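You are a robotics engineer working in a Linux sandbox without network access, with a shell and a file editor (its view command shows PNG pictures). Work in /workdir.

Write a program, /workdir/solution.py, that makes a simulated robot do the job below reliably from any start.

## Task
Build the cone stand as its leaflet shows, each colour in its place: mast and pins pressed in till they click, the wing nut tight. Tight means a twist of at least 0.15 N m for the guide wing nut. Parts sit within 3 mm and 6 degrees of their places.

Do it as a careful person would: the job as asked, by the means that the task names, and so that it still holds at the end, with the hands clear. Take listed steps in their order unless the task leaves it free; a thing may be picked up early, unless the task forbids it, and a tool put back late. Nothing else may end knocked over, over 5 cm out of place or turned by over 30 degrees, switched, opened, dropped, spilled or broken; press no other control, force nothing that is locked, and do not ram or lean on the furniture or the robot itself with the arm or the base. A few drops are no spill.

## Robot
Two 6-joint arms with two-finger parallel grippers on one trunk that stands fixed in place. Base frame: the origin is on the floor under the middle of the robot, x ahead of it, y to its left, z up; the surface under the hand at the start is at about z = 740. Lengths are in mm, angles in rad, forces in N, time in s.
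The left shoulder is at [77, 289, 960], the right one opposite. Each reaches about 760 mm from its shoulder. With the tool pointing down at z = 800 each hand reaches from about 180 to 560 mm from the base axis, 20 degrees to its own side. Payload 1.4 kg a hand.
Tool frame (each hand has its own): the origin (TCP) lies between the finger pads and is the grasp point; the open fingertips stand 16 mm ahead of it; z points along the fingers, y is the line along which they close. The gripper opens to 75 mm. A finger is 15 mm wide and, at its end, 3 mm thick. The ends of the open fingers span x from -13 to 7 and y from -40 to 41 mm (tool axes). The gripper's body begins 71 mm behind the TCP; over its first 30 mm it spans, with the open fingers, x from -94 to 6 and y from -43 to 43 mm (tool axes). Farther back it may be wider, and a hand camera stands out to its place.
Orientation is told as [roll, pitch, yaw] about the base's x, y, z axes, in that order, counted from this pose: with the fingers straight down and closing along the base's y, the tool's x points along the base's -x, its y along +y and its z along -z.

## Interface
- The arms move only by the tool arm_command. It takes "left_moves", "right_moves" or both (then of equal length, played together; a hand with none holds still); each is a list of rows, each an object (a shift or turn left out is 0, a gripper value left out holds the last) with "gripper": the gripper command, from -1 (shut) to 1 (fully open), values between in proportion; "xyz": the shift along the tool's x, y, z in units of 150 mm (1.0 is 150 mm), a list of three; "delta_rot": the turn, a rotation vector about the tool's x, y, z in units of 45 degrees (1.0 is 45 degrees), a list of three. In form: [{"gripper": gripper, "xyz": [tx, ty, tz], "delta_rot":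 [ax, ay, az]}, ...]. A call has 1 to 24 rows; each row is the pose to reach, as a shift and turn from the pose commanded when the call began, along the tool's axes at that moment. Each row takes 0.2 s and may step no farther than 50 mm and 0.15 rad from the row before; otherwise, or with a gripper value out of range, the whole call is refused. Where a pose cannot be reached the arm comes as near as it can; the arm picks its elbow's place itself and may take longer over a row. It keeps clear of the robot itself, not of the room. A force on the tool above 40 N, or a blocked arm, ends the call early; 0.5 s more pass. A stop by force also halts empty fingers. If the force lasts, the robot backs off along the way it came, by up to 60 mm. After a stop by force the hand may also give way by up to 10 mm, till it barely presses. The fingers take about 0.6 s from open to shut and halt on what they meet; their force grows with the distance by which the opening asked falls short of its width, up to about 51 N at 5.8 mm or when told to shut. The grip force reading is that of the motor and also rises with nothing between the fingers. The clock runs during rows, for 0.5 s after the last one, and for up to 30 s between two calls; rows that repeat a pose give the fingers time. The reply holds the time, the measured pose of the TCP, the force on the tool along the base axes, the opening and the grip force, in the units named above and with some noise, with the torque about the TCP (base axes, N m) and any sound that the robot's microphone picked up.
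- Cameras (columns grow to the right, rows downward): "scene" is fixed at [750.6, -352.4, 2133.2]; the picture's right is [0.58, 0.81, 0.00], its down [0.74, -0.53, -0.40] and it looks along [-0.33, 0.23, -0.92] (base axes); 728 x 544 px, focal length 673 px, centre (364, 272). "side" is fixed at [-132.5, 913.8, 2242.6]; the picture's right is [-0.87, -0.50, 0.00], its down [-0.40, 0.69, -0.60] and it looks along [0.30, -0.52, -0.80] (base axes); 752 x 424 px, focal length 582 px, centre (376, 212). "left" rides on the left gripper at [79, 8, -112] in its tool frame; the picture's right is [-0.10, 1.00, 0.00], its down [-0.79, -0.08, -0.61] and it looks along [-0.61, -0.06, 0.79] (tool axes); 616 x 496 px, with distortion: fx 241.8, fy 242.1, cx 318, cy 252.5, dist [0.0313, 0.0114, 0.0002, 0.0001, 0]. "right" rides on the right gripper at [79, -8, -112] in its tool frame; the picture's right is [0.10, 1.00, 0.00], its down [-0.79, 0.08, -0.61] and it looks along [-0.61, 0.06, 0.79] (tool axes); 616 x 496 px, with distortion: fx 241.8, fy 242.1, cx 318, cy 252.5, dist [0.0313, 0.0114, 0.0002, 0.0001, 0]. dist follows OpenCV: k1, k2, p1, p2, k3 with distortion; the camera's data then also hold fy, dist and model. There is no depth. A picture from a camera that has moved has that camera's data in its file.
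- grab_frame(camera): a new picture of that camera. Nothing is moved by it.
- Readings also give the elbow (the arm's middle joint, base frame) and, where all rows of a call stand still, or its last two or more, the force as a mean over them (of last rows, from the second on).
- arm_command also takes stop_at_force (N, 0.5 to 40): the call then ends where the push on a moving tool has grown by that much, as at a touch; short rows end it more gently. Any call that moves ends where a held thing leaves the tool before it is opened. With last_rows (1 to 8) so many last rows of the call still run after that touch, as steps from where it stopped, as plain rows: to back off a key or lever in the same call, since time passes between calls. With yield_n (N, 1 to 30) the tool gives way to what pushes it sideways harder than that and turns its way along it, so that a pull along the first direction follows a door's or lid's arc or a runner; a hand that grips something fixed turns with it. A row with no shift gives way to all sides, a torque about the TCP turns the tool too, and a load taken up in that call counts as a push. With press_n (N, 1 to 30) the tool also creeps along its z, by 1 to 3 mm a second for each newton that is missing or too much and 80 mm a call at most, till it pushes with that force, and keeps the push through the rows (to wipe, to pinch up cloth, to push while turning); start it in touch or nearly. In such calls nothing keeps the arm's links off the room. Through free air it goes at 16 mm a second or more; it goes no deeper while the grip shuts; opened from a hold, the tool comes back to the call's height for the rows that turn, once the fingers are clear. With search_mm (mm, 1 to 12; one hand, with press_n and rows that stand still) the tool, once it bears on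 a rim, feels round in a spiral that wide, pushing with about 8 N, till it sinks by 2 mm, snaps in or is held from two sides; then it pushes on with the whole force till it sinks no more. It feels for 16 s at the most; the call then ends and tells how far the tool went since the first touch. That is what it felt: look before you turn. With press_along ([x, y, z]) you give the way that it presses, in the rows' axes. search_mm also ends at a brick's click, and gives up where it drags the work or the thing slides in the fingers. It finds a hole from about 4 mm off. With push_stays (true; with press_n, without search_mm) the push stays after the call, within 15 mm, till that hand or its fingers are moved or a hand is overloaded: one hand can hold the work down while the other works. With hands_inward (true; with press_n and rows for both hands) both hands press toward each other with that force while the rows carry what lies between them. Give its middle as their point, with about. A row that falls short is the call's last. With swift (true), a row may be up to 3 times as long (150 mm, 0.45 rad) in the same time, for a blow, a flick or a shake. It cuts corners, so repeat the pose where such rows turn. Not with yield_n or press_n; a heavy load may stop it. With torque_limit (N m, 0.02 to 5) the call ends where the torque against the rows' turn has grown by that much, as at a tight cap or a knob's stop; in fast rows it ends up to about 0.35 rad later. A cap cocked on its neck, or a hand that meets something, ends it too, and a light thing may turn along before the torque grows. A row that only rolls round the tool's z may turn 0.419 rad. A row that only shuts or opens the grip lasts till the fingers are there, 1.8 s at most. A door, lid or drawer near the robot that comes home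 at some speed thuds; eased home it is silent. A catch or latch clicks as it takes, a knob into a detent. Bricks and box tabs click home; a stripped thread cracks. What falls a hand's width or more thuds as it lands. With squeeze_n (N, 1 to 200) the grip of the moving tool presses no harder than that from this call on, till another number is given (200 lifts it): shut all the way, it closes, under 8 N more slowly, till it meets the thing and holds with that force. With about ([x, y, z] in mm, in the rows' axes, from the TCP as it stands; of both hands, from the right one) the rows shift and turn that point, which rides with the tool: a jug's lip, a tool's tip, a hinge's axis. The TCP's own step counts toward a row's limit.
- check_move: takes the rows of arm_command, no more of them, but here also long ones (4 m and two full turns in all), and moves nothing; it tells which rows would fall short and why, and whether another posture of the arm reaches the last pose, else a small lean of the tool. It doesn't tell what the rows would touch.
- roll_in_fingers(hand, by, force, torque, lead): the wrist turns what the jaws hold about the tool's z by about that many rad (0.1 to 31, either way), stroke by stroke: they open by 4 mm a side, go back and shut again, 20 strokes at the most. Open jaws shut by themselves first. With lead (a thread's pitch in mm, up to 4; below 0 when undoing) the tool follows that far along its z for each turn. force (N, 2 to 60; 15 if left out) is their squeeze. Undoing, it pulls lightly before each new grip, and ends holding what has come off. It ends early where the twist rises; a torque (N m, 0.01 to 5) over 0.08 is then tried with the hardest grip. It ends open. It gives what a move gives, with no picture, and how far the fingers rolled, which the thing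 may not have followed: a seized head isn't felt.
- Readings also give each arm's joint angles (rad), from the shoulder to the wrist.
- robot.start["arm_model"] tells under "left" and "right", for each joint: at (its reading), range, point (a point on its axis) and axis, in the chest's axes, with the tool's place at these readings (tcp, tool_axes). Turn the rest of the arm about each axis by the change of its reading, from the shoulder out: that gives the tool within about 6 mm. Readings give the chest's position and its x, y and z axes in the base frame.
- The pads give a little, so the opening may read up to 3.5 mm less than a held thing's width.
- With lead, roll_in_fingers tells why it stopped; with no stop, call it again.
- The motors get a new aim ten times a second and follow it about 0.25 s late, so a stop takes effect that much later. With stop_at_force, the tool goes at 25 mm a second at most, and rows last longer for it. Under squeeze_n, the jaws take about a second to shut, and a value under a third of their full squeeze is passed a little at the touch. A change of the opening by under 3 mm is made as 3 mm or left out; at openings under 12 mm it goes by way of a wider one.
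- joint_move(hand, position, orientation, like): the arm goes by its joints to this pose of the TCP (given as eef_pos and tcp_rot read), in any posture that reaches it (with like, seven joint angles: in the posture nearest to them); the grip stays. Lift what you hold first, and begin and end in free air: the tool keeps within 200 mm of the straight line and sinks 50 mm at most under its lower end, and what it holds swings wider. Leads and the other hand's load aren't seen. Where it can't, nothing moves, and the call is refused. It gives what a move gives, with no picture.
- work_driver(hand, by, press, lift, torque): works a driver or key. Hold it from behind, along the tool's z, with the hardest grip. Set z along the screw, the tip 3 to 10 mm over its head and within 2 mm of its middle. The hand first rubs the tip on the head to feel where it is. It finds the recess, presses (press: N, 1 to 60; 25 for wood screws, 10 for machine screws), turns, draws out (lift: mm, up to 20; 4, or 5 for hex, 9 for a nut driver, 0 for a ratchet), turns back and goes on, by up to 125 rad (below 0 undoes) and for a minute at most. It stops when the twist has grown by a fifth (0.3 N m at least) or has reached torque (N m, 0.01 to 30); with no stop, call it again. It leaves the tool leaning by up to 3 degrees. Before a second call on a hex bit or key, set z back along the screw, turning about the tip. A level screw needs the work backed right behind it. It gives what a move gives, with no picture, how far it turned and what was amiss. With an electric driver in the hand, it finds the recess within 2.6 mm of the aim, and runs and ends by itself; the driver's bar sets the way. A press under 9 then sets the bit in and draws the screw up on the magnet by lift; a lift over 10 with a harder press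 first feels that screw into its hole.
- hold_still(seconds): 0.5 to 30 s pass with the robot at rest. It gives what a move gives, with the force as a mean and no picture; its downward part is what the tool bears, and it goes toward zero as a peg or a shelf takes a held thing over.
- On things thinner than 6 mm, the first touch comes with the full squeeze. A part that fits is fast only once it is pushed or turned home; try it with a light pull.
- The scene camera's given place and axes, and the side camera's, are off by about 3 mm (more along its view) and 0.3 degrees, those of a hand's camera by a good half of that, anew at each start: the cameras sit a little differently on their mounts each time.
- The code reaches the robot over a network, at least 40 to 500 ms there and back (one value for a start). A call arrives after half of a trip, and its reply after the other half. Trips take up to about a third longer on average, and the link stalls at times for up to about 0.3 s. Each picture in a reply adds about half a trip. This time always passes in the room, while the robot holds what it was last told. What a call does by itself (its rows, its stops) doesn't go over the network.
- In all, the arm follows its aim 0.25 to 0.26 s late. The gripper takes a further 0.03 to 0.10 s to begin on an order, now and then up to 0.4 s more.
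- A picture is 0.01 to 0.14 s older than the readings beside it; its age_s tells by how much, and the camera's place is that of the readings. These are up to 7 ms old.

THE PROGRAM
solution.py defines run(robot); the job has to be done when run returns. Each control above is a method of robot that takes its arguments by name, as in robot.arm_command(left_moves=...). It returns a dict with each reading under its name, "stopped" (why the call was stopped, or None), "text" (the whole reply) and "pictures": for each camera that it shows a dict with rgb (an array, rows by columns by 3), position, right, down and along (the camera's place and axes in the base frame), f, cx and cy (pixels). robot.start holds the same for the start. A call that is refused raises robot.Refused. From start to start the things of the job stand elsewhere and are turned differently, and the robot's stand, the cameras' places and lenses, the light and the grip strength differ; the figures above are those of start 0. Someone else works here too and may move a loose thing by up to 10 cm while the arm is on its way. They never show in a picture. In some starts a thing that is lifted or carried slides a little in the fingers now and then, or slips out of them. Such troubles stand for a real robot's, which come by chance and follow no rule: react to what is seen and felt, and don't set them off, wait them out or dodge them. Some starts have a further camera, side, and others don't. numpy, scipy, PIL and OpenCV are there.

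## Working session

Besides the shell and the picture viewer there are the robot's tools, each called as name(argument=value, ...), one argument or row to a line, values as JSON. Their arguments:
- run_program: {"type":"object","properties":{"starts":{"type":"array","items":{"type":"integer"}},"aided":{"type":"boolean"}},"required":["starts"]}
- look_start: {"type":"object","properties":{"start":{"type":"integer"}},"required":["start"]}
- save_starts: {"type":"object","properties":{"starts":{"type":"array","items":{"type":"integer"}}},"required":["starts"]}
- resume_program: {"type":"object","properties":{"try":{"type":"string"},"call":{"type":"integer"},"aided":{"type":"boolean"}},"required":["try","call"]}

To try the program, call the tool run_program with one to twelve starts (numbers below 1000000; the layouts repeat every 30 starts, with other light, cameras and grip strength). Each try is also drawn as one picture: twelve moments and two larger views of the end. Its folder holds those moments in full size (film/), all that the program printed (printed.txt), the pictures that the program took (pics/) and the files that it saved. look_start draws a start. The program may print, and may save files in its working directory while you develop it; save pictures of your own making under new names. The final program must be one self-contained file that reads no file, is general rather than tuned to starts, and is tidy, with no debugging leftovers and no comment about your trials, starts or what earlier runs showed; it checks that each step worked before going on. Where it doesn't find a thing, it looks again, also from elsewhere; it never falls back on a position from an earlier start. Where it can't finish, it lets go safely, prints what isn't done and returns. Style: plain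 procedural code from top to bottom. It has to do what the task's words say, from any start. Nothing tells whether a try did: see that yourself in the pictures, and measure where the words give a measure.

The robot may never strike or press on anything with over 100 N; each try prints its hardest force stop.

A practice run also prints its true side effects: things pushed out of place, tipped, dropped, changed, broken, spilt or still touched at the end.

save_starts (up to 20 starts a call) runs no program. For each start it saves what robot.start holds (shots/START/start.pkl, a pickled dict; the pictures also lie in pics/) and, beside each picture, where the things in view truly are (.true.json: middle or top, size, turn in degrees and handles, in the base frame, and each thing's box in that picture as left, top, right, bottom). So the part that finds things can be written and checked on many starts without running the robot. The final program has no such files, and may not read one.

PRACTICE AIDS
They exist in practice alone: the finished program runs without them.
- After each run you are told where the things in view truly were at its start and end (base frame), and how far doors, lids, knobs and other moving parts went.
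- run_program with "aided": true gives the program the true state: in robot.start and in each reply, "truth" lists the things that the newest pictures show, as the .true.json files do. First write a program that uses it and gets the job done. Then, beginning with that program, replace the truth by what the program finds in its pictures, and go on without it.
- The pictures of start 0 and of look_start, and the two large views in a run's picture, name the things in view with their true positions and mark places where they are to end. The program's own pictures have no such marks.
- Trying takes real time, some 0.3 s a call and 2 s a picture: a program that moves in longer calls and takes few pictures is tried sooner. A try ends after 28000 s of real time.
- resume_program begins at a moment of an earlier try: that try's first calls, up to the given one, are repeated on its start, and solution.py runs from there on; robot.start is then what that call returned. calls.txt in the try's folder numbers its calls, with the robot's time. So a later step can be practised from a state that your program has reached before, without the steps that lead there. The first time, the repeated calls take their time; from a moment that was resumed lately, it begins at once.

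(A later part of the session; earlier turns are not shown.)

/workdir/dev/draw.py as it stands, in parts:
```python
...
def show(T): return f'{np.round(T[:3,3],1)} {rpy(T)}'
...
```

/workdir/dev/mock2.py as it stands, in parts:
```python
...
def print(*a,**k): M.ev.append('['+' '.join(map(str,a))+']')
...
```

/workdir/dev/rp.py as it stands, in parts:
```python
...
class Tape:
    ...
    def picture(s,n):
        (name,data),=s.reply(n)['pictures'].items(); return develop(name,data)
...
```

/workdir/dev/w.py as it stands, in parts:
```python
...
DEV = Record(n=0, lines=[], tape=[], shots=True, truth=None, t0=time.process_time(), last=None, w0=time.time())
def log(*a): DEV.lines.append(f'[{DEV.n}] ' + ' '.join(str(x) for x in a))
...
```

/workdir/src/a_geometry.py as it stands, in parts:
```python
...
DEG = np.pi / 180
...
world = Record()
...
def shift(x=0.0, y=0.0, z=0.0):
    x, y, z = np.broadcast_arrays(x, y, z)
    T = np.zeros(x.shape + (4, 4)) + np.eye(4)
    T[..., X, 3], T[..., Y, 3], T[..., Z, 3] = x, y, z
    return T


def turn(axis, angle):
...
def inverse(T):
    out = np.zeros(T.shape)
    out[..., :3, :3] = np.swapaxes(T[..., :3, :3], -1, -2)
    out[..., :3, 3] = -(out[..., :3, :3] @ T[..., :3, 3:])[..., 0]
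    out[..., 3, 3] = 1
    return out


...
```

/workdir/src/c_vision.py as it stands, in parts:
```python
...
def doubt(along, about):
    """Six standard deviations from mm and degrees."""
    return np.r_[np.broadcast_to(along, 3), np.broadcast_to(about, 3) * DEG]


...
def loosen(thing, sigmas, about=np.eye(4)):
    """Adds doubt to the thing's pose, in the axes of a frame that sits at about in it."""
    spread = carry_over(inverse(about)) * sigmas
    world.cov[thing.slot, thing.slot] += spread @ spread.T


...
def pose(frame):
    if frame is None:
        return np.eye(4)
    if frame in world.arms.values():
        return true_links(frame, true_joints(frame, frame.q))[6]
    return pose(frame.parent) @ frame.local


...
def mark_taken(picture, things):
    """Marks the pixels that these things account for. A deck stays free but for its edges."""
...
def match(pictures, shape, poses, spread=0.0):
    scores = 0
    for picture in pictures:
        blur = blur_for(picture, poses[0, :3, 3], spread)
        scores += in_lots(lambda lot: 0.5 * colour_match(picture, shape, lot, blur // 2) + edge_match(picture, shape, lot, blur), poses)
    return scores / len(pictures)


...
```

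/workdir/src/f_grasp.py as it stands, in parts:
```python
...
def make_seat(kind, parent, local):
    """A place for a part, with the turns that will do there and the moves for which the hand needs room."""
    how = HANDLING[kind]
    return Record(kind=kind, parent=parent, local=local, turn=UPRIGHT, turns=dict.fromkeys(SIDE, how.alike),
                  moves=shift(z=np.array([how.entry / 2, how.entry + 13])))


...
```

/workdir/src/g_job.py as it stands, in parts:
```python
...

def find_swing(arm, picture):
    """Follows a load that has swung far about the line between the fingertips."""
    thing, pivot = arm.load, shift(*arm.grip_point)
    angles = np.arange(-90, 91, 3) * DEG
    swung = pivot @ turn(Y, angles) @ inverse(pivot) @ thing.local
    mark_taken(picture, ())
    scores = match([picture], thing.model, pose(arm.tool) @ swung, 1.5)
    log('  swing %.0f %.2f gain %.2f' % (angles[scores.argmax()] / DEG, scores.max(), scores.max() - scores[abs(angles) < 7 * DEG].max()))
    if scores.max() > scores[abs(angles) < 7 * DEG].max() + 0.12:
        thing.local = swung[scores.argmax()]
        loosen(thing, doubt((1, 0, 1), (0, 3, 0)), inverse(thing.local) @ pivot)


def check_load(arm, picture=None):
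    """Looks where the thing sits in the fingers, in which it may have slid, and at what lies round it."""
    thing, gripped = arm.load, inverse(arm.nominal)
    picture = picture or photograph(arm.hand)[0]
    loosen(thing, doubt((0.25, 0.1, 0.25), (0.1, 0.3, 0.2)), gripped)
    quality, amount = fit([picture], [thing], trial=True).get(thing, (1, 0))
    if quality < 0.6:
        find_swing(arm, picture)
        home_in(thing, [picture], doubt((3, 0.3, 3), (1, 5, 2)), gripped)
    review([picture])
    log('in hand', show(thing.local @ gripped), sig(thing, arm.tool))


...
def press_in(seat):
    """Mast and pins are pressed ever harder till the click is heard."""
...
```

View /tmp/a.jpg

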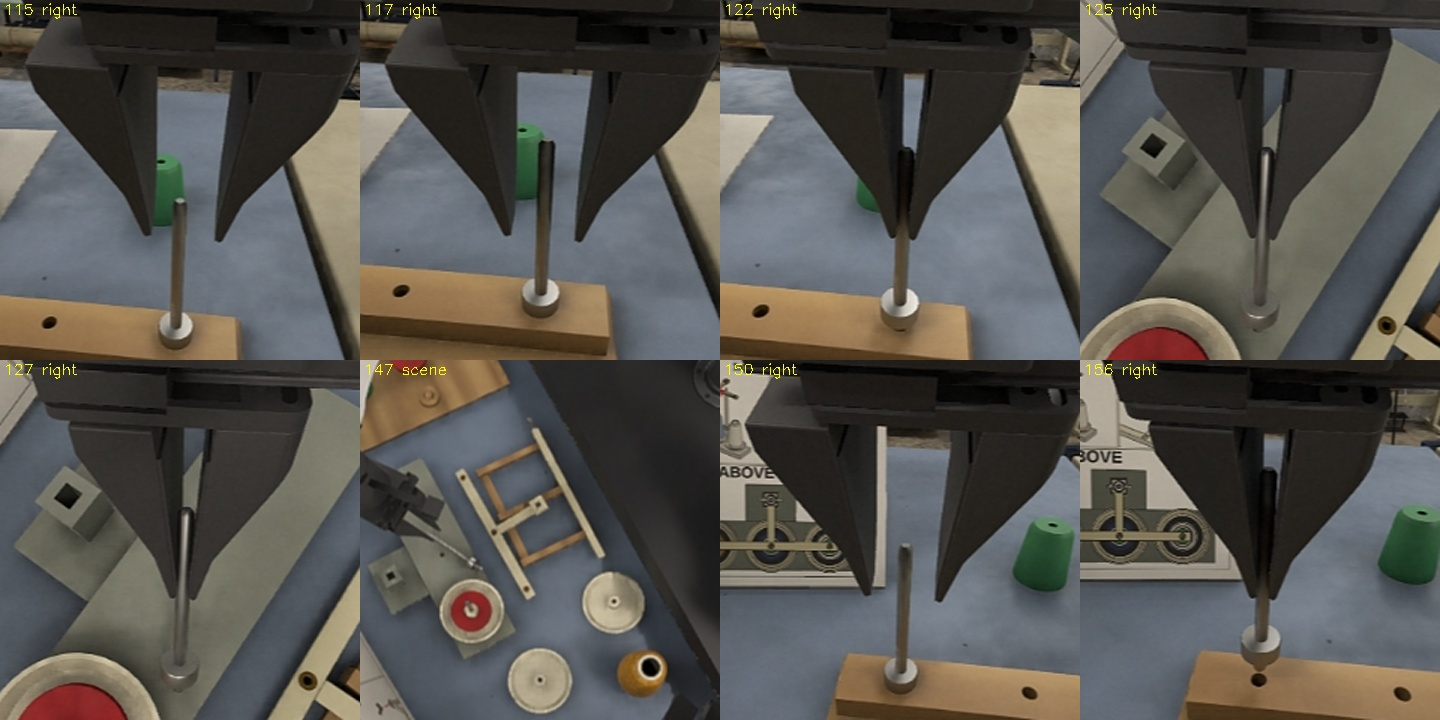

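```bash
cd /workdir && grep -n "^def \|^# ---" src/c_vision.py | cut -c1-150; sed -n '/^def match(/,/^def search/p' src/c_vision.py; sed -n '/^def home_in/,/^def [a-z_]*(.*$/p' src/c_vision.py; cat dev/rp.py
```

```text
3:# ---------------------------------------------------------------- the filter: arms, cameras and things
10:def doubt(along, about):
15:def reserve(sigmas):
22:def add_frame(local, sigmas, parent=None, **fields):
28:def add_thing(kind, local=None, sigmas=np.zeros(6), parent=None):
35:def known(*kinds):
39:def put(thing, local, sigmas, parent=None):
46:def loosen(thing, sigmas, about=np.eye(4)):
52:def error_terms(arm, q):
57:def true_joints(arm, q):
61:def readings_for(arm, joints):
67:def true_links(arm, joints):
71:def joints_at(arm, T):
76:def pose(frame):
84:def sway(frame):
99:def correct(change):
107:def tie(thing, rows):
113:def attach(thing, parent, alike=np.eye(4)):
120:def assume(thing, other, local, sigmas, about=np.eye(4)):
130:def put_seen(thing, T, sigmas, camera):
141:def note_joints(arm, q):
154:def note(reply):
170:def given_pose(data):
177:def set_up(robot):
199:# ---------------------------------------------------------------- pictures
218:def project(picture, points):
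226:def read_at(image, pixels):
231:def in_sight(picture, points, pixels):
236:def hidden_by(thing, eyes, points, shrink):
251:def robot_balls(arm):
258:def robot_depth(picture):
272:def tints(rgb):
277:def balance(picture):
298:def develop(name, data):
313:def photograph(*names):
317:def oddness(picture):
328:def likeness(picture, colour, blur=0):
346:def grain(picture, blur=0):
358:def outline(shape, eye, stride=1):
377:def in_lots(function, poses):
382:def colour_match(picture, shape, poses, blur=0, most=60):
401:def edge_match(picture, shape, poses, blur=0):
416:def mark_taken(picture, things):
434:def blur_for(picture, place, spread):
440:def match(pictures, shape, poses, spread=0.0):
448:def climb(score, spread, rounds=6, count=120):
460:def root(cov):
465:def nudge(rows, step):
470:def aim_roughly(picture):
490:def home_in(thing, pictures, sigmas, about=np.eye(4)):
509:def edge_peaks(picture, pixels, normals, reach):
526:def trace(sight):
540:def sights_of(picture, things):
567:def sight_floor(sight):
582:def fit(pictures, things=None, trial=False):
635:# ---------------------------------------------------------------- searching
637:def floor_under(points, without=None):
648:def laid_down(thing, poses):
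655:def on_table(points):
660:def search(thing, pictures, centre, radius, rests=None, yaws=None, seeds=6):
702:def mismatch(shape, A, B):
707:def settle_guess(thing, pictures, T, rest, height, pitch):
def match(pictures, shape, poses, spread=0.0):
    scores = 0
    for picture in pictures:
        blur = blur_for(picture, poses[0, :3, 3], spread)
        scores += in_lots(lambda lot: 0.5 * colour_match(picture, shape, lot, blur // 2) + edge_match(picture, shape, lot, blur), poses)
    return scores / len(pictures)


def climb(score, spread, rounds=6, count=120):
    """The step, drawn ever more narrowly from this spread (a matrix), that scores best."""
    best = np.zeros(len(spread))
    for scale in np.geomspace(1, 0.06, rounds):
        steps = best + scale * world.random.normal(size=(count, spread.shape[1])) @ spread.T
        steps[0] = best
        scores = score(steps, scale)
        order = np.argsort(-scores)
        best = steps[order[:1 if scale < 0.07 else 4]].mean(0)
    return best, scores[order[0]]


def root(cov):
    values, vectors = np.linalg.eigh(cov)
    return vectors * np.sqrt(np.maximum(values, 0))


def nudge(rows, step):
    """Corrects the filter's values, not its doubts, so that these rows make that step."""
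    correct(world.cov @ rows.T @ np.linalg.lstsq(rows @ world.cov @ rows.T, step, rcond=1e-12)[0])


def aim_roughly(picture):
    """Finds the pose of a camera that may be off by many pixels."""
    rows = sway(picture.camera)
    spread = root(rows @ world.cov @ rows.T)
    angle = np.linalg.norm(spread[3:5]) + np.linalg.norm(spread[:2]) / 400
    if angle * picture.lens.f[0] < 5:
        return
    mark_taken(picture, ())
    marks = [(thing, inverse(picture.pose) @ pose(thing)) for thing in known()
             if thing.kind not in ('table', 'pin', 'washer', 'nut') and thing.model.paint]

    def score(steps, scale):
        cameras = picture.pose @ inverse(step_pose(steps))
        return sum(match([picture], thing.model, cameras @ view, 0.6 * scale * angle * np.linalg.norm(view[:3, 3]))
                   for thing, view in marks)

    nudge(rows, climb(score, spread, rounds=7, count=200)[0])
    picture.pose = pose(picture.camera)


def home_in(thing, pictures, sigmas, about=np.eye(4)):
    """If the thing matches the pictures clearly better close by, moves it there and loosens its pose."""
    start = pose(thing) @ about
    for picture in pictures:
        mark_taken(picture, ())
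    reach = np.linalg.norm(sigmas[:3]) + 0.5 * np.linalg.norm(sigmas[3:]) * thing.model.radius

    def score(steps, scale):
        return (match(pictures, thing.model, start @ step_pose(steps) @ inverse(about), 0.4 * reach * scale)
                - 0.004 * np.sum(np.square(steps / (sigmas + 1e-9)), 1))

    step, best = climb(score, np.diag(sigmas), rounds=8)
    gain = best - score(np.zeros((1, 6)), 0.06)[0]
    log('  home', thing.kind, '%.2f gain %.2f' % (best, gain), step / doubt(1, 1))
    if gain > 0.08:
        thing.local = thing.local @ about @ step_pose(step) @ inverse(about)
        loosen(thing, 0.6 * sigmas, about)


def edge_peaks(picture, pixels, normals, reach):
    """Offsets and strengths of the three clearest edges along each normal."""
    steps = np.arange(-2 * reach - 4, 2 * reach + 5) * 0.5
    profile = 0
    for aside in (-1, 0, 1):
        at = (pixels[:, None] + steps[:, None] * normals[:, None] + aside * normals[:, None, ::-1] * (-1, 1)).astype(np.float32)
        profile = profile + cv2.remap(picture.rgb, at[..., 0], at[..., 1], cv2.INTER_CUBIC, borderMode=cv2.BORDER_REPLICATE) / 3
    taps = np.arange(-3, 4) * 0.5
    kernel = taps * np.exp(-taps ** 2 / 0.845)
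    slope = np.linalg.norm(cv2.filter2D(profile, -1, (kernel / (kernel @ taps))[None].astype(np.float32)), axis=2)[:, 3:-3]
    before, here, after = slope[:, :-2], slope[:, 1:-1], slope[:, 2:]
    peaks = np.where((here > before) & (here >= after), here, 0)
    offsets = steps[4:-4] + 0.25 * (before - after) / np.minimum(before - 2 * here + after, -1e-6)
    order = np.argsort(-peaks, 1)[:, :3]
    return np.take_along_axis(offsets, order, 1), np.take_along_axis(peaks, order, 1)


def trace(sight):
    """Pixels, normals and weights of a sight's samples, and how they move with the thing's pose."""
    view = sight.view @ step_pose(sight.step)
    points = sight.samples[:, :3]
    seen = apply(view, points)
    pixels = project(sight.picture, seen)
    along = project(sight.picture, apply(view, points + sight.samples[:, 3:])) - pixels
    normals = unit(along[:, ::-1] * (1, -1))
    moves = np.stack([np.sum((project(sight.picture, seen + 0.01 * axis) - pixels) * normals, 1) / 0.01
                      for axis in view[:3, :3].T], 1)
    sight.pixels, sight.normals, sight.weights = pixels, normals, np.minimum(np.linalg.norm(along, axis=1) / 2, 1)
    sight.moves = np.hstack([moves, np.cross(points, moves)])


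def sights_of(picture, things):
    """The edges that the picture should show, thing by thing."""
    eye = picture.pose[:3, 3]
    marks = [(thing, pose(thing), sway(thing), np.eye(4)) for thing in things]
    arm = world.arms.get(picture.name)
    if arm and not arm.load and arm.opening > 20:
        marks += [(tip, pose(arm.tool), sway(arm.tool), tip.local) for tip in arm.fingers]
    sights = []
    for thing, T, rows, inner in marks:
        view = inverse(picture.pose) @ T
        samples, facing = outline(thing.model, inverse(view @ inner)[:3, 3])
        samples = np.hstack([apply(inner, samples[:, :3]), samples[:, 3:] @ inner[:3, :3].T])
        if thing.kind != 'finger':
            seen = apply(view, samples[:, :3])
            facing &= in_sight(picture, seen, project(picture, seen)) & (abs(apply(T, samples[:, :3])[:, Z] - TABLE + 14) > 15.3)
        if facing.sum() >= 8:
            sights.append(Record(picture=picture, thing=thing, view=view, samples=samples[facing], step=np.zeros(6),
                                 rows=rows - carry_over(view) @ sway(picture.camera), points=apply(T, samples[facing, :3])))
    if not sights:
        return []
    points = np.vstack([sight.points for sight in sights])
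    covered = np.any([hidden_by(thing, eye, points, 0.4) for thing in known()], 0)
    for sight, lost in zip(sights, np.split(covered, np.cumsum([len(sight.points) for sight in sights]))):
        sight.samples = sight.samples[~lost]
    return [sight for sight in sights if len(sight.samples) >= 8]


def sight_floor(sight):
    """The doubt that stays however many samples agree, since light and blur shift whole edges."""
    centre = sight.samples[:, :3].mean(0)
    ray = centre - inverse(sight.view)[:3, 3]
    distance = np.linalg.norm(ray)
    spread = sight.pixels - sight.pixels.mean(0)
    size, width = np.sqrt(np.mean(spread ** 2)) + 1, np.mean(abs(np.sum(spread * sight.normals, 1))) + 1
    axes = shift(*centre)
    axes[:3, :3] = np.linalg.svd(ray[None])[2][::-1].T
    axes[:3, X] *= np.linalg.det(axes[:3, :3])
    across = distance / sight.picture.lens.f[0]
    floor = carry_over(inverse(axes)) * 0.2 * np.array([across, across, distance / width, 2 / size, 2 / size, 0.7 / size])
    return floor @ floor.T


def fit(pictures, things=None, trial=False):
    """Fits the filter to pictures of one moment, unless it is a trial. Returns for each thing how well and how much it was seen."""
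    things = known() if things is None else things
    sights = [sight for picture in pictures for sight in sights_of(picture, [t for t in things if t.kind not in ROUGH])]
    if not sights:
        return {}
    rows = np.vstack([sight.rows for sight in sights])
    prior = rows @ world.cov @ rows.T
    for i, sight in enumerate(sights):
        sight.block = slice(6 * i, 6 * i + 6)
        trace(sight)
        prior[sight.block, sight.block] += sight_floor(sight)
        sight.spread = np.sqrt(np.sum(sight.moves @ prior[sight.block, sight.block] * sight.moves, 1)).clip(0.5, 5)
        sight.trusted = True
    scales = [scale for scale in (1, 0.6, 0.35, 0.2) if scale * max(sight.spread.max() for sight in sights) > 0.8] + [0, 0]
    for last, scale in enumerate(scales, 1 - len(scales)):
        for sight in sights:
            trace(sight)
            sight.kernel = np.maximum(scale * sight.spread, 0.55)[:, None]
            offsets, strengths = edge_peaks(sight.picture, sight.pixels, sight.normals, int(2 * sight.kernel.max() + 1.5))
            sight.offsets = offsets + (sight.moves @ sight.step)[:, None]
            sight.merits = np.clip((strengths - 3) / 10, 0, 1) * strengths / np.maximum(strengths[:, :1], 1e-6)
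        for _ in range(3):
            certainty, pull = np.zeros(prior.shape), np.zeros(len(prior))
            for sight in sights:
                odds = sight.merits * np.exp(-0.5 * ((sight.offsets - (sight.moves @ sight.step)[:, None]) / sight.kernel) ** 2)
                odds /= odds.sum(1, keepdims=True) + 0.1
                sight.quality = odds.sum(1) @ sight.weights / (sight.weights.sum() + 1e-6)
                sight.trusted &= last < 0 or sight.quality > 0.33
                weights = sight.trusted * 0.3 * sight.weights / sight.kernel[:, 0] ** 2
                certainty[sight.block, sight.block] = sight.moves.T @ (sight.moves * (weights * odds.sum(1))[:, None])
                pull[sight.block] = sight.moves.T @ (weights * np.sum(odds * sight.offsets, 1))
            system = np.eye(len(prior)) + certainty @ prior
            lever = np.linalg.solve(system, pull)
            for sight in sights:
                sight.step = prior[sight.block] @ lever
    if not trial:
        gain = world.cov @ rows.T
        correct(gain @ lever)
        world.cov -= gain @ np.linalg.solve(system, certainty) @ gain.T
        world.cov = (world.cov + world.cov.T) / 2
    verdicts = {}
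    for picture in pictures:
        picture.pose, picture.sights = pose(picture.camera), [sight for sight in sights if sight.picture is picture]
    for sight in sights:
        good, amount = verdicts.get(sight.thing, (0, 0))
        verdicts[sight.thing] = (good + sight.quality * sight.weights.sum(), amount + sight.weights.sum())
    return {thing: (good / (amount + 1e-6), amount) for thing, (good, amount) in verdicts.items()}


ROUGH = ('table', 'leaflet', 'neighbours', 'trunk')


# ---------------------------------------------------------------- searching

def floor_under(points, without=None):
    """The height of the table, or of the deck that lies on it, under these points."""
    height = np.full(points.shape[:-1], TABLE)
    for thing in known():
        if thing.model.deck and thing is not without:
            half_x, half_y, top = thing.model.deck
            local = apply(inverse(pose(thing)), points)
            height = np.where((abs(local[..., X]) < half_x) & (abs(local[..., Y]) < half_y), TABLE + top, height)
    return height


def laid_down(thing, poses):
    """The poses, raised or lowered till the thing touches what is under it."""
    skin = apply(poses, thing.model.skin)
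    floor = TABLE if thing.model.deck or thing.kind in ROUGH else floor_under(skin, thing)
    return shift(z=np.max(floor - skin[..., Z], -1) - 30 * (thing.kind == 'table')) @ poses


def on_table(points):
    local = apply(inverse(pose(known('table')[0])), points)
    return (abs(local[..., X] - 415) < 407) & (abs(local[..., Y] + 437) < 429)


def search(thing, pictures, centre, radius, rests=None, yaws=None, seeds=6):
def home_in(thing, pictures, sigmas, about=np.eye(4)):
    """If the thing matches the pictures clearly better close by, moves it there and loosens its pose."""
    start = pose(thing) @ about
    for picture in pictures:
        mark_taken(picture, ())
    reach = np.linalg.norm(sigmas[:3]) + 0.5 * np.linalg.norm(sigmas[3:]) * thing.model.radius

    def score(steps, scale):
        return (match(pictures, thing.model, start @ step_pose(steps) @ inverse(about), 0.4 * reach * scale)
                - 0.004 * np.sum(np.square(steps / (sigmas + 1e-9)), 1))

    step, best = climb(score, np.diag(sigmas), rounds=8)
    gain = best - score(np.zeros((1, 6)), 0.06)[0]
    log('  home', thing.kind, '%.2f gain %.2f' % (best, gain), step / doubt(1, 1))
    if gain > 0.08:
        thing.local = thing.local @ about @ step_pose(step) @ inverse(about)
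        loosen(thing, 0.6 * sigmas, about)


def edge_peaks(picture, pixels, normals, reach):
"""offline: load sources + wrapper; ck(path) restores a checkpoint; Tape replays a run"""
import sys,glob,os,pickle
g=sys.modules['__main__'].__dict__
for f in sorted(glob.glob('/workdir/src/[a-z]_*.py'))+['/workdir/dev/draw.py','/workdir/dev/w.py']:
    exec(compile(open(f).read(),f,'exec'),g)
exec('''
class Refused(Exception): pass
class Done(BaseException): pass
def untape(rep):
    if isinstance(rep,str): raise Refused(rep)
    return {**rep,'pictures':{c:{**p,'rgb':cv2.imdecode(p['rgb'],1)} for c,p in rep.get('pictures',{}).items()}}
class Tape:
    Refused=Refused
    def __init__(s,run,at=None):
        s.start,s.saved,s.tape=pickle.load(open(run+'/tape.pkl','rb')); s.first=s.saved[0] if s.saved else 0; s.i=0 if at is None else at-s.first
    def reply(s,n): return untape(s.tape[n-1-s.first][2])
    def picture(s,n):
        (name,data),=s.reply(n)['pictures'].items(); return develop(name,data)
    def __getattr__(s,name):
        def call(**k):
            if s.i>=len(s.tape) or s.tape[s.i][0]!=name: print('tape ends/diverges at',s.i+s.first+1,name); raise Done
            s.i+=1; return untape(s.tape[s.i-1][2])
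        return call
def ck(path):
    run=os.path.dirname(path); n=int(path[-8:-4]); t=Tape(run,n); DEV.n=n; load_world(open(path,'rb').read(),Spy(t)); os.makedirs('/tmp/rp',exist_ok=True); os.chdir('/tmp/rp'); return t
def out(): print('\\n'.join(l[:230] for l in DEV.lines)); DEV.lines.clear()
''',g)
```

```bash
cd /workdir && grep -h "swing" runs/03[3-4]*/log.txt | head -30; for f in runs/03[0-4]*/log.txt; do grep -H "in hand" $f | awk -F'[][]' '{split($4,a," "); split($6,b," "); if (a[1]^2+a[3]^2>25 || b[2]^2>64) print $0}' | cut -c1-120 | head -4; done
```

```text
[127]   swing 6 0.58 gain 0.00
[130]   swing 0 0.72 gain 0.00
[132]   swing 0 0.75 gain 0.00
[135]   swing 0 0.44 gain 0.00
[182]   swing 6 0.43 gain 0.00
[248]   swing 3 0.60 gain 0.00
[250]   swing 0 0.57 gain 0.00
[256]   swing 0 0.53 gain 0.00
[100]   swing 0 0.50 gain 0.00
[103]   swing 0 0.63 gain 0.00
[105]   swing 0 0.69 gain 0.00
[109]   swing 0 0.24 gain 0.00
[122]   swing -39 0.36 gain 0.14
runs/030_start0/log.txt:[156] in hand [ 1.7 -0.1  6.7] [ 0.2 -0.2 -0.2] [0.21 0.49 0.41 1.05 0.7  0.6 ]
runs/030_start0/log.txt:[158] in hand [ 1.6 -0.1  6.8] [ 0.4  0.  -0.3] [0.18 0.51 0.43 0.97 0.62 0.56]
runs/032_start32/log.txt:[932] in hand [-3.5 -0.2  4.7] [-0.7  3.3  5. ] [1.1  0.21 0.44 0.46 0.82 1.22]
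runs/032_start32/log.txt:[935] in hand [-3.9 -0.2  5.5] [-0.8  3.2  5. ] [0.98 0.19 0.41 0.4  0.71 1.21]
runs/032_start32/log.txt:[1011] in hand [-4.2  0.3  9.4] [ 0.8 -4.3 -0.8] [0.91 0.23 0.85 0.7  1.09 1.45]
runs/032_start32/log.txt:[1013] in hand [-4.8  0.6 10.1] [ 1.2 -4.3 -1.5] [0.74 0.19 0.71 0.59 0.83 1.45]
runs/032_start33/log.txt:[547] in hand [-4.9 -0.   4.8] [-1.3 -1.6  1.2] [1.37 0.25 0.65 0.64 1.12 1.24]
runs/032_start33/log.txt:[550] in hand [-5.7  0.2  6.1] [-1.2 -1.8  0.6] [1.15 0.2  0.56 0.5  0.85 1.22]
runs/032_start33/log.txt:[552] in hand [-6.   0.3  6.7] [-1.1 -1.9  0.3] [1.   0.18 0.49 0.43 0.73 1.22]
runs/032_start33/log.txt:[666] in hand [-2.7  0.3  7.8] [ 0.6 -2.6  0.2] [0.99 0.22 0.75 0.68 1.05 1.38]
runs/032_start36/log.txt:[483] in hand [-5.5  0.1  3.8] [ 0.7 -1.3 -2. ] [1.47 0.28 0.66 0.66 1.2  1.24]
runs/032_start36/log.txt:[486] in hand [-6.3  0.   5.2] [ 0.4 -1.5 -1.4] [1.27 0.23 0.58 0.52 0.91 1.22]
runs/032_start36/log.txt:[489] in hand [-7.  -0.   6.4] [ 0.4 -1.8 -1.1] [1.15 0.21 0.54 0.45 0.78 1.21]
runs/032_start36/log.txt:[538] in hand [11.7 -0.3 12.1] [-0.1 -0.5 -0.1] [0.93 0.19 0.52 0.57 0.96 1.22]
runs/032_start37/log.txt:[579] in hand [-0.6  0.   7. ] [-0.2 -2.4 -0.6] [0.99 0.22 0.75 0.68 1.03 1.37]
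runs/032_start37/log.txt:[582] in hand [-1.2  0.1  8.3] [-0.1 -2.8 -0.8] [0.84 0.19 0.66 0.56 0.8  1.36]
runs/032_start37/log.txt:[585] in hand [-1.7  0.3  9.3] [-0.  -3.2 -1.1] [0.76 0.18 0.61 0.49 0.7  1.36]
runs/032_start37/log.txt:[599] in hand [-4.6  0.5  9.6] [0.5 3.7 1.6] [2.16 0.33 1.93 0.9  3.1  1.77]
runs/032_start39/log.txt:[714] in hand [-0.4 -0.3 12.6] [ 1.6 14.  -0.7] [1.07 0.21 0.47 0.53 1.   1.36]
runs/032_start39/log.txt:[796] in hand [10.4 -0.3 12.9] [ -0.2 -13.1  -0.1] [0.68 0.19 0.72 0.7  1.01 1.39]
runs/032_start39/log.txt:[1284] in hand [-0.6 -0.3  7.5] [-0.3  1.5  0.6] [0.28 1.73 0.24 2.35 0.79 1.02]
runs/032_start39/log.txt:[1287] in hand [-0.3 -0.3  7.2] [-0.3  1.3  0.5] [0.22 1.54 0.19 1.94 0.61 1.01]
runs/033_start0/log.txt:[127] in hand [-2.  -0.1  5.9] [ 0.9 -1.4 -0.3] [0.98 0.24 0.82 0.73 1.09 1.44]
runs/033_start0/log.txt:[130] in hand [-2.4 -0.   6.6] [ 0.9 -1.7 -0.4] [0.8  0.21 0.7  0.61 0.82 1.43]
runs/033_start0/log.txt:[132] in hand [-2.6  0.1  6.9] [ 0.9 -1.9 -0.5] [0.73 0.19 0.65 0.54 0.72 1.44]
runs/033_start0/log.txt:[135] in hand [-2.7  0.1  7.2] [ 0.9 -1.8 -0.5] [0.68 0.18 0.61 0.49 0.67 1.44]
runs/033_start3/log.txt:[100] in hand [-1.9 -0.2  9.4] [ 1.2 -2.2  1.1] [0.98 0.23 0.72 0.72 1.04 1.38]
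runs/033_start3/log.txt:[103] in hand [-4.2  0.1 14. ] [-0.2 -3.8  1.2] [1.1  0.23 0.86 0.73 1.12 1.72]
runs/033_start3/log.txt:[105] in hand [-4.6  0.1 14.5] [-0.2 -4.1  1.2] [0.92 0.2  0.74 0.6  0.86 1.7 ]
runs/033_start3/log.txt:[109] in hand [-4.6  0.1 14.5] [-0.2 -4.1  1.2] [0.95 0.23 0.78 0.61 0.91 1.71]
runs/034_start25/log.txt:[122] in hand [ 3.9 -0.2 -3.4] [ -1.3 -44.7   0.9] [2.49 0.77 1.95 0.68 2.07 1.43]
runs/034_start25/log.txt:[125] in hand [ 3.7 -0.3 -3.9] [ -1.5 -45.8   1.1] [2.04 0.76 1.79 0.64 1.66 1.43]
runs/034_start25/log.txt:[127] in hand [ 3.7 -0.3 -4.2] [ -1.7 -46.3   1.2] [1.79 0.75 1.66 0.63 1.45 1.44]
```

```bash
cd /workdir && cat dev/sub.py && cat > /tmp/q.py <<'E'
import sys; sys.path.insert(0,'/workdir/dev'); import rp
DEV.shots=False
t=ck('/workdir/runs/034_start25/ck_0111.bin'); world.variety=0
def find_swing(arm,picture):
    thing=arm.load; pivot=shift(*arm.grip_point)
    mark_taken(picture,())
    x, z = np.mgrid[-12:13:1.5, -12:13:1.5].reshape(2, -1)
    s=match([picture], thing.model, pose(arm.tool) @ shift(x,0*x,z) @ thing.local, 1.5)
    print(np.round(s.reshape(17,17)*100).astype(int))
    a=np.arange(-90,91,3)
    s=match([picture], thing.model, pose(arm.tool) @ pivot @ turn(Y, a*DEG) @ inverse(pivot) @ thing.local, 1.5)
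    print(np.round(s*100).astype(int))
    print('gravity in tool', -pose(arm.tool)[Z,:3])
    raise Done
try: press_in(make_seat('pin',world.base,shift(0,0,20)))
except Done: pass
out()
E
OMP_NUM_THREADS=1 python3 /tmp/q.py 2>&1 | cut -c1-160 | grep -v "  off\| r [0-9]"
```

```text
def sub(p,*pairs):
    p='/workdir/src/'+[f for f in __import__('os').listdir('/workdir/src') if f.startswith(p)][0] if len(p)==1 else p
    s=open(p).read()
    for a,b in zip(pairs[::2],pairs[1::2]):
        assert s.count(a)==1,(p,a,s.count(a)); s=s.replace(a,b)
    open(p,'w').write(s)
[[ 7  5  6  7  4  5 15 12  9  7  9  9  9  7 10  9  9]
 [ 8  6  7  4  4 10 13 10  9  9 11  8  9  9  8  6  8]
 [ 9  6  1  0  8 14 13 11 11  8  8  8  7  6  6  9  7]
 [ 4  3  0  6 16 13 12 13 11  8  8  7 10 13 13 13 12]
 [ 5  2  6 13 15 12 11 11 11  9 10 12 14 14 14 15 14]
 [ 5  5 11 18 12 11 10 10 11 13 13 14 14 15 15 16 18]
 [ 4 10 17 13 12 14 13 14 15 15 15 18 16 17 18 21 22]
 [ 9 15 17 15 14 16 16 17 16 17 17 20 17 19 20 21 22]
 [10 16 18 17 17 20 19 17 20 20 17 21 20 21 24 31 33]
 [19 23 20 19 18 20 22 22 23 23 23 26 31 35 38 41 39]
 [24 22 23 20 22 24 24 27 24 27 34 38 39 40 39 38 38]
 [24 23 22 25 23 24 29 35 37 39 39 40 42 38 39 46 48]
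 [22 22 23 26 29 35 38 36 37 37 36 39 37 46 48 53 57]
 [26 27 33 35 36 38 38 35 35 35 45 50 53 53 56 55 55]
 [33 34 35 36 38 37 37 37 43 51 54 54 53 52 53 53 58]
 [34 35 37 35 36 41 45 47 52 52 52 50 55 53 48 51 50]
 [35 36 38 42 43 48 49 50 50 50 49 49 49 47 49 49 45]]
[30 26 27 15 13  8  6  0  2 12 16 27 23 26 32 31 35 36 30 28 28 24 18 14 16 13 17 17 19 22 20 19 21 25 30 29 29 30 34 35 34 31 28 27 26 27 26 26 26 25 24 25 24 
gravity in tool [0.34 0.   0.94]
[112]   fit scene pad:0.88/35
[112] PLAN pin right 10 0.6 [ 486.6 -355.4  806.9] [ 179.9   19.9 -179.9]
[113]     l 19  t 245.4 [309.5, 395.0, 1136.4] F [1.6, -0.5, 0.7] M [-0.01, 0.02, 0.01] w 63.6 0.1
[115]   fit right pin:0.88/138
[115] moved [ 0.4 -0.3 -0.1] [0. 0. 0.] [0.4  0.27 0.38 0.29 0.29 0.71]
[117]   fit right pin:0.86/145
[117] moved [ 0.9 -0.6 -0.2] [ 0.1 -0.   0. ] [0.35 0.22 0.33 0.26 0.28 0.71]
[119] off [-0.9  0.6  0.9] [ 0.   0.  -0.1]
```

```bash
cd /workdir && cat > /tmp/e.py <<'E'
import sys; sys.path.insert(0,'/workdir/dev'); from sub import sub
s=open('/workdir/src/g_job.py').read()
a=s.index('def find_swing'); b=s.index('def check_load')
sub('g', s[a:b], '''def find_load(arm, picture):
    """Follows a load that has slid far between the fingers, or has swung about the line between their tips."""
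    thing, pivot = arm.load, shift(*arm.grip_point)
    x, z = np.mgrid[-24:25:2, -24:25:2].reshape(2, -1)
    angles = np.arange(-90, 91, 3) * DEG
    tried = np.vstack([shift(x, 0, z), pivot @ turn(Y, angles) @ inverse(pivot)]) @ thing.local
    handicaps = np.r_[np.minimum(np.hypot(x, z) / 50, 0.08), 0.14 + 0 * angles]
    mark_taken(picture, ())
    scores = match([picture], thing.model, pose(arm.tool) @ tried, 1.5) - handicaps
    log('  load %.2f' % scores.max(), show(tried[scores.argmax()] @ inverse(thing.local)))
    if handicaps[scores.argmax()]:
        thing.local = tried[scores.argmax()]
        loosen(thing, doubt((2, 0, 2), (0, 3, 0)), inverse(thing.local) @ pivot)


''', "        find_swing(arm, picture)","        find_load(arm, picture)")
E
python3 /tmp/e.py && cat > /tmp/q.py <<'E'
import sys; sys.path.insert(0,'/workdir/dev'); import rp
DEV.shots=False
t=ck('/workdir/runs/034_start25/ck_0111.bin'); world.variety=0
def hover(arm,seat):
    for n in (122,122): 
        check_load(arm,t.picture(n))
    raise Done
try: press_in(make_seat('pin',world.base,shift(0,0,20)))
except Done: pass
out()
E
OMP_NUM_THREADS=1 python3 /tmp/q.py 2>&1 | cut -c1-160 | grep -v "  off\| r [0-9]"
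```

```text
[112]   fit scene pad:0.88/35
[112] PLAN pin right 10 0.6 [ 486.6 -355.4  806.9] [ 179.9   19.9 -179.9]
[113]     l 19  t 245.4 [309.5, 395.0, 1136.4] F [1.6, -0.5, 0.7] M [-0.01, 0.02, 0.01] w 63.6 0.1
[115]   fit right pin:0.88/138
[115] moved [ 0.4 -0.3 -0.1] [0. 0. 0.] [0.4  0.27 0.38 0.29 0.29 0.71]
[117]   fit right pin:0.86/145
[117] moved [ 0.9 -0.6 -0.2] [ 0.1 -0.   0. ] [0.35 0.22 0.33 0.26 0.28 0.71]
[119] off [-0.9  0.6  0.9] [ 0.   0.  -0.1]
[122]   load 0.50 [ 4. -0. 18.] [0. 0. 0.]
[122]   home pin 0.78 gain 0.15 [  6.69  -0.23   1.21  -0.41 -10.19   1.01]
[122]   fit right hold:0.55/15 pin:0.72/135
[122] in hand [10.7 -0.2 19.6] [-0.4 -8.8  1. ] [1.19 0.44 1.59 0.62 1.19 1.44]
[122]   fit right hold:0.51/16 pin:0.71/121
[122] in hand [10.3 -0.2 19.6] [-0.4 -8.3  1. ] [0.97 0.34 1.35 0.51 0.95 1.44]
[122]   fit right hold:0.51/15 pin:0.71/114
[122] in hand [10.  -0.2 19.5] [-0.4 -7.9  0.9] [0.86 0.29 1.2  0.45 0.85 1.44]
```

```bash
cd /workdir && for f in runs/03[0-4]*/log.txt; do grep -v "   off\|fit " $f | awk '/STEP/{k=$3} /sink/{h=$0} /heard: snap/{if(k=="pin"||k=="mast") print k, h, "F", $0}' | sed -E 's/\[[0-9]+\] +sink//; s/F \[[0-9]+\].* F /F /; s/ M .*//' ; done | awk '{print $0}' | sort | cut -c1-70 | column -c 200
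```

```text
bash: column: command not found
```

```bash
cd /workdir && for f in runs/03[0-4]*/log.txt; do grep -v "   off\|fit " $f | awk '/STEP/{k=$3} /sink/{h=$0} /heard: snap/{if(k=="pin"||k=="mast") print k, h, "F", $0}' | sed -E 's/\[[0-9]+\] +sink//; s/F \[[0-9]+\].* F \[.*, .*, (.*)\] M .*/F\1/' ; done | sort | tr -s ' ' | paste - - - - 
```

```text
mast [ 0.45 -0.19 -1.18] [-0.4 0.1 -0.7] F18.7	mast [ 0.85 -1.29 2.27] [ 0.1 -0.4 -0.5] F19.6	mast [ 1.16 -0.02 2.15] [-0.1 -0.7 0.3] F14.2	mast [ 1.84 4.02 -0.14] F16.1
mast [ 2.05 -1.11 4.36] [ 0.2 -0.7 -0.9] F19.4	mast [-0.14 0.75 18.12] F15.9	mast [-0.48 -1.22 2.86] F12.9	mast [-1.95 0.36 14.74] F8.5
mast [-2.71 -1.93 12.91] F16.9	mast [-4.06 -2.36 13.02] F18.2	mast [2.39 1.62 1.04] [0.3 0. 0.3] F15.9	mast [3.58 0.75 0.33] [ 0.1 -0.4 0.5] F15.4
mast [3.88 0.34 7.05] [0.3 0.2 0.1] F12.7	pin [ 0.1 -0.63 4.88] [0.5 0.2 0.1] F15.8	pin [ 0.57 -0.02 4.38] [-0.1 -0. -0. ] F17.1	pin [ 0.6 -0.49 6.69] [-0.1 0.1 -0.3] F16.6
pin [ 1.09 -0.43 7.75] [ 0.1 -0.2 0. ] F18.1	pin [-0.03 -0.52 4.36] F14.1	pin [-0.08 -0.53 4.84] F18.5	pin [-0.09 0.58 7.38] [-0.1 0.6 -0.1] F13.4
pin [-0.1 0.4 5.48] [-0.1 -0.2 -0.1] F13.1	pin [-0.17 0.1 7.38] [ 0. -0.2 -0. ] F16.3	pin [-0.17 0.7 4.32] F13.3	pin [-0.19 2.19 7.72] [ 0. -0.1 -0.1] F17.0
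pin [-0.23 0.18 7.61] [-0. 0.1 -0.1] F20.8	pin [-0.33 1.34 6.61] [-0.1 -0.1 -0.1] F18.9	pin [-0.35 0.2 4.98] F21.2	pin [-0.48 0.54 4.73] F21.6
pin [-0.62 0.66 4.76] F21.5	pin [-0.63 -0.05 7.77] [ 0.1 -0.1 0.1] F16.8	pin [-0.67 0.34 7.28] [-0.2 0.1 0. ] F18.9	pin [-0.67 -0.05 5.56] F18.9
pin [-0.71 -0.15 5.26] F17.5	pin [-0.85 0.95 7.18] [ 0. -0.1 -0.2] F17.2	pin [-0.93 0.69 7.29] [-0. 0.2 -0.1] F21.0	pin [-1.07 -0.21 4.92] [-0. 0.1 0. ] F16.9
pin [-1.19 1.71 7.31] [0.2 0.2 0.2] F22.1	pin [-1.21 1.13 7.56] [ 0.2 0.1 -0. ] F14.0	pin [-1.46 -0.63 7.63] [ 0.2 -0.2 0.1] F18.0	pin [0.02 0.33 7.62] [-0.1 0.3 -0.2] F17.2
pin [0.23 0.24 4.4 ] F11.8	pin [0.65 0.98 3.33] F20.5	pin [1.06 1.3 3.32] [ 0.1 -0.3 -0.1] F13.1	pin [1.1 1.17 7.43] [ 0. -0.2 0.1] F19.0
pin [1.26 0.75 4.77] F16.4			
```

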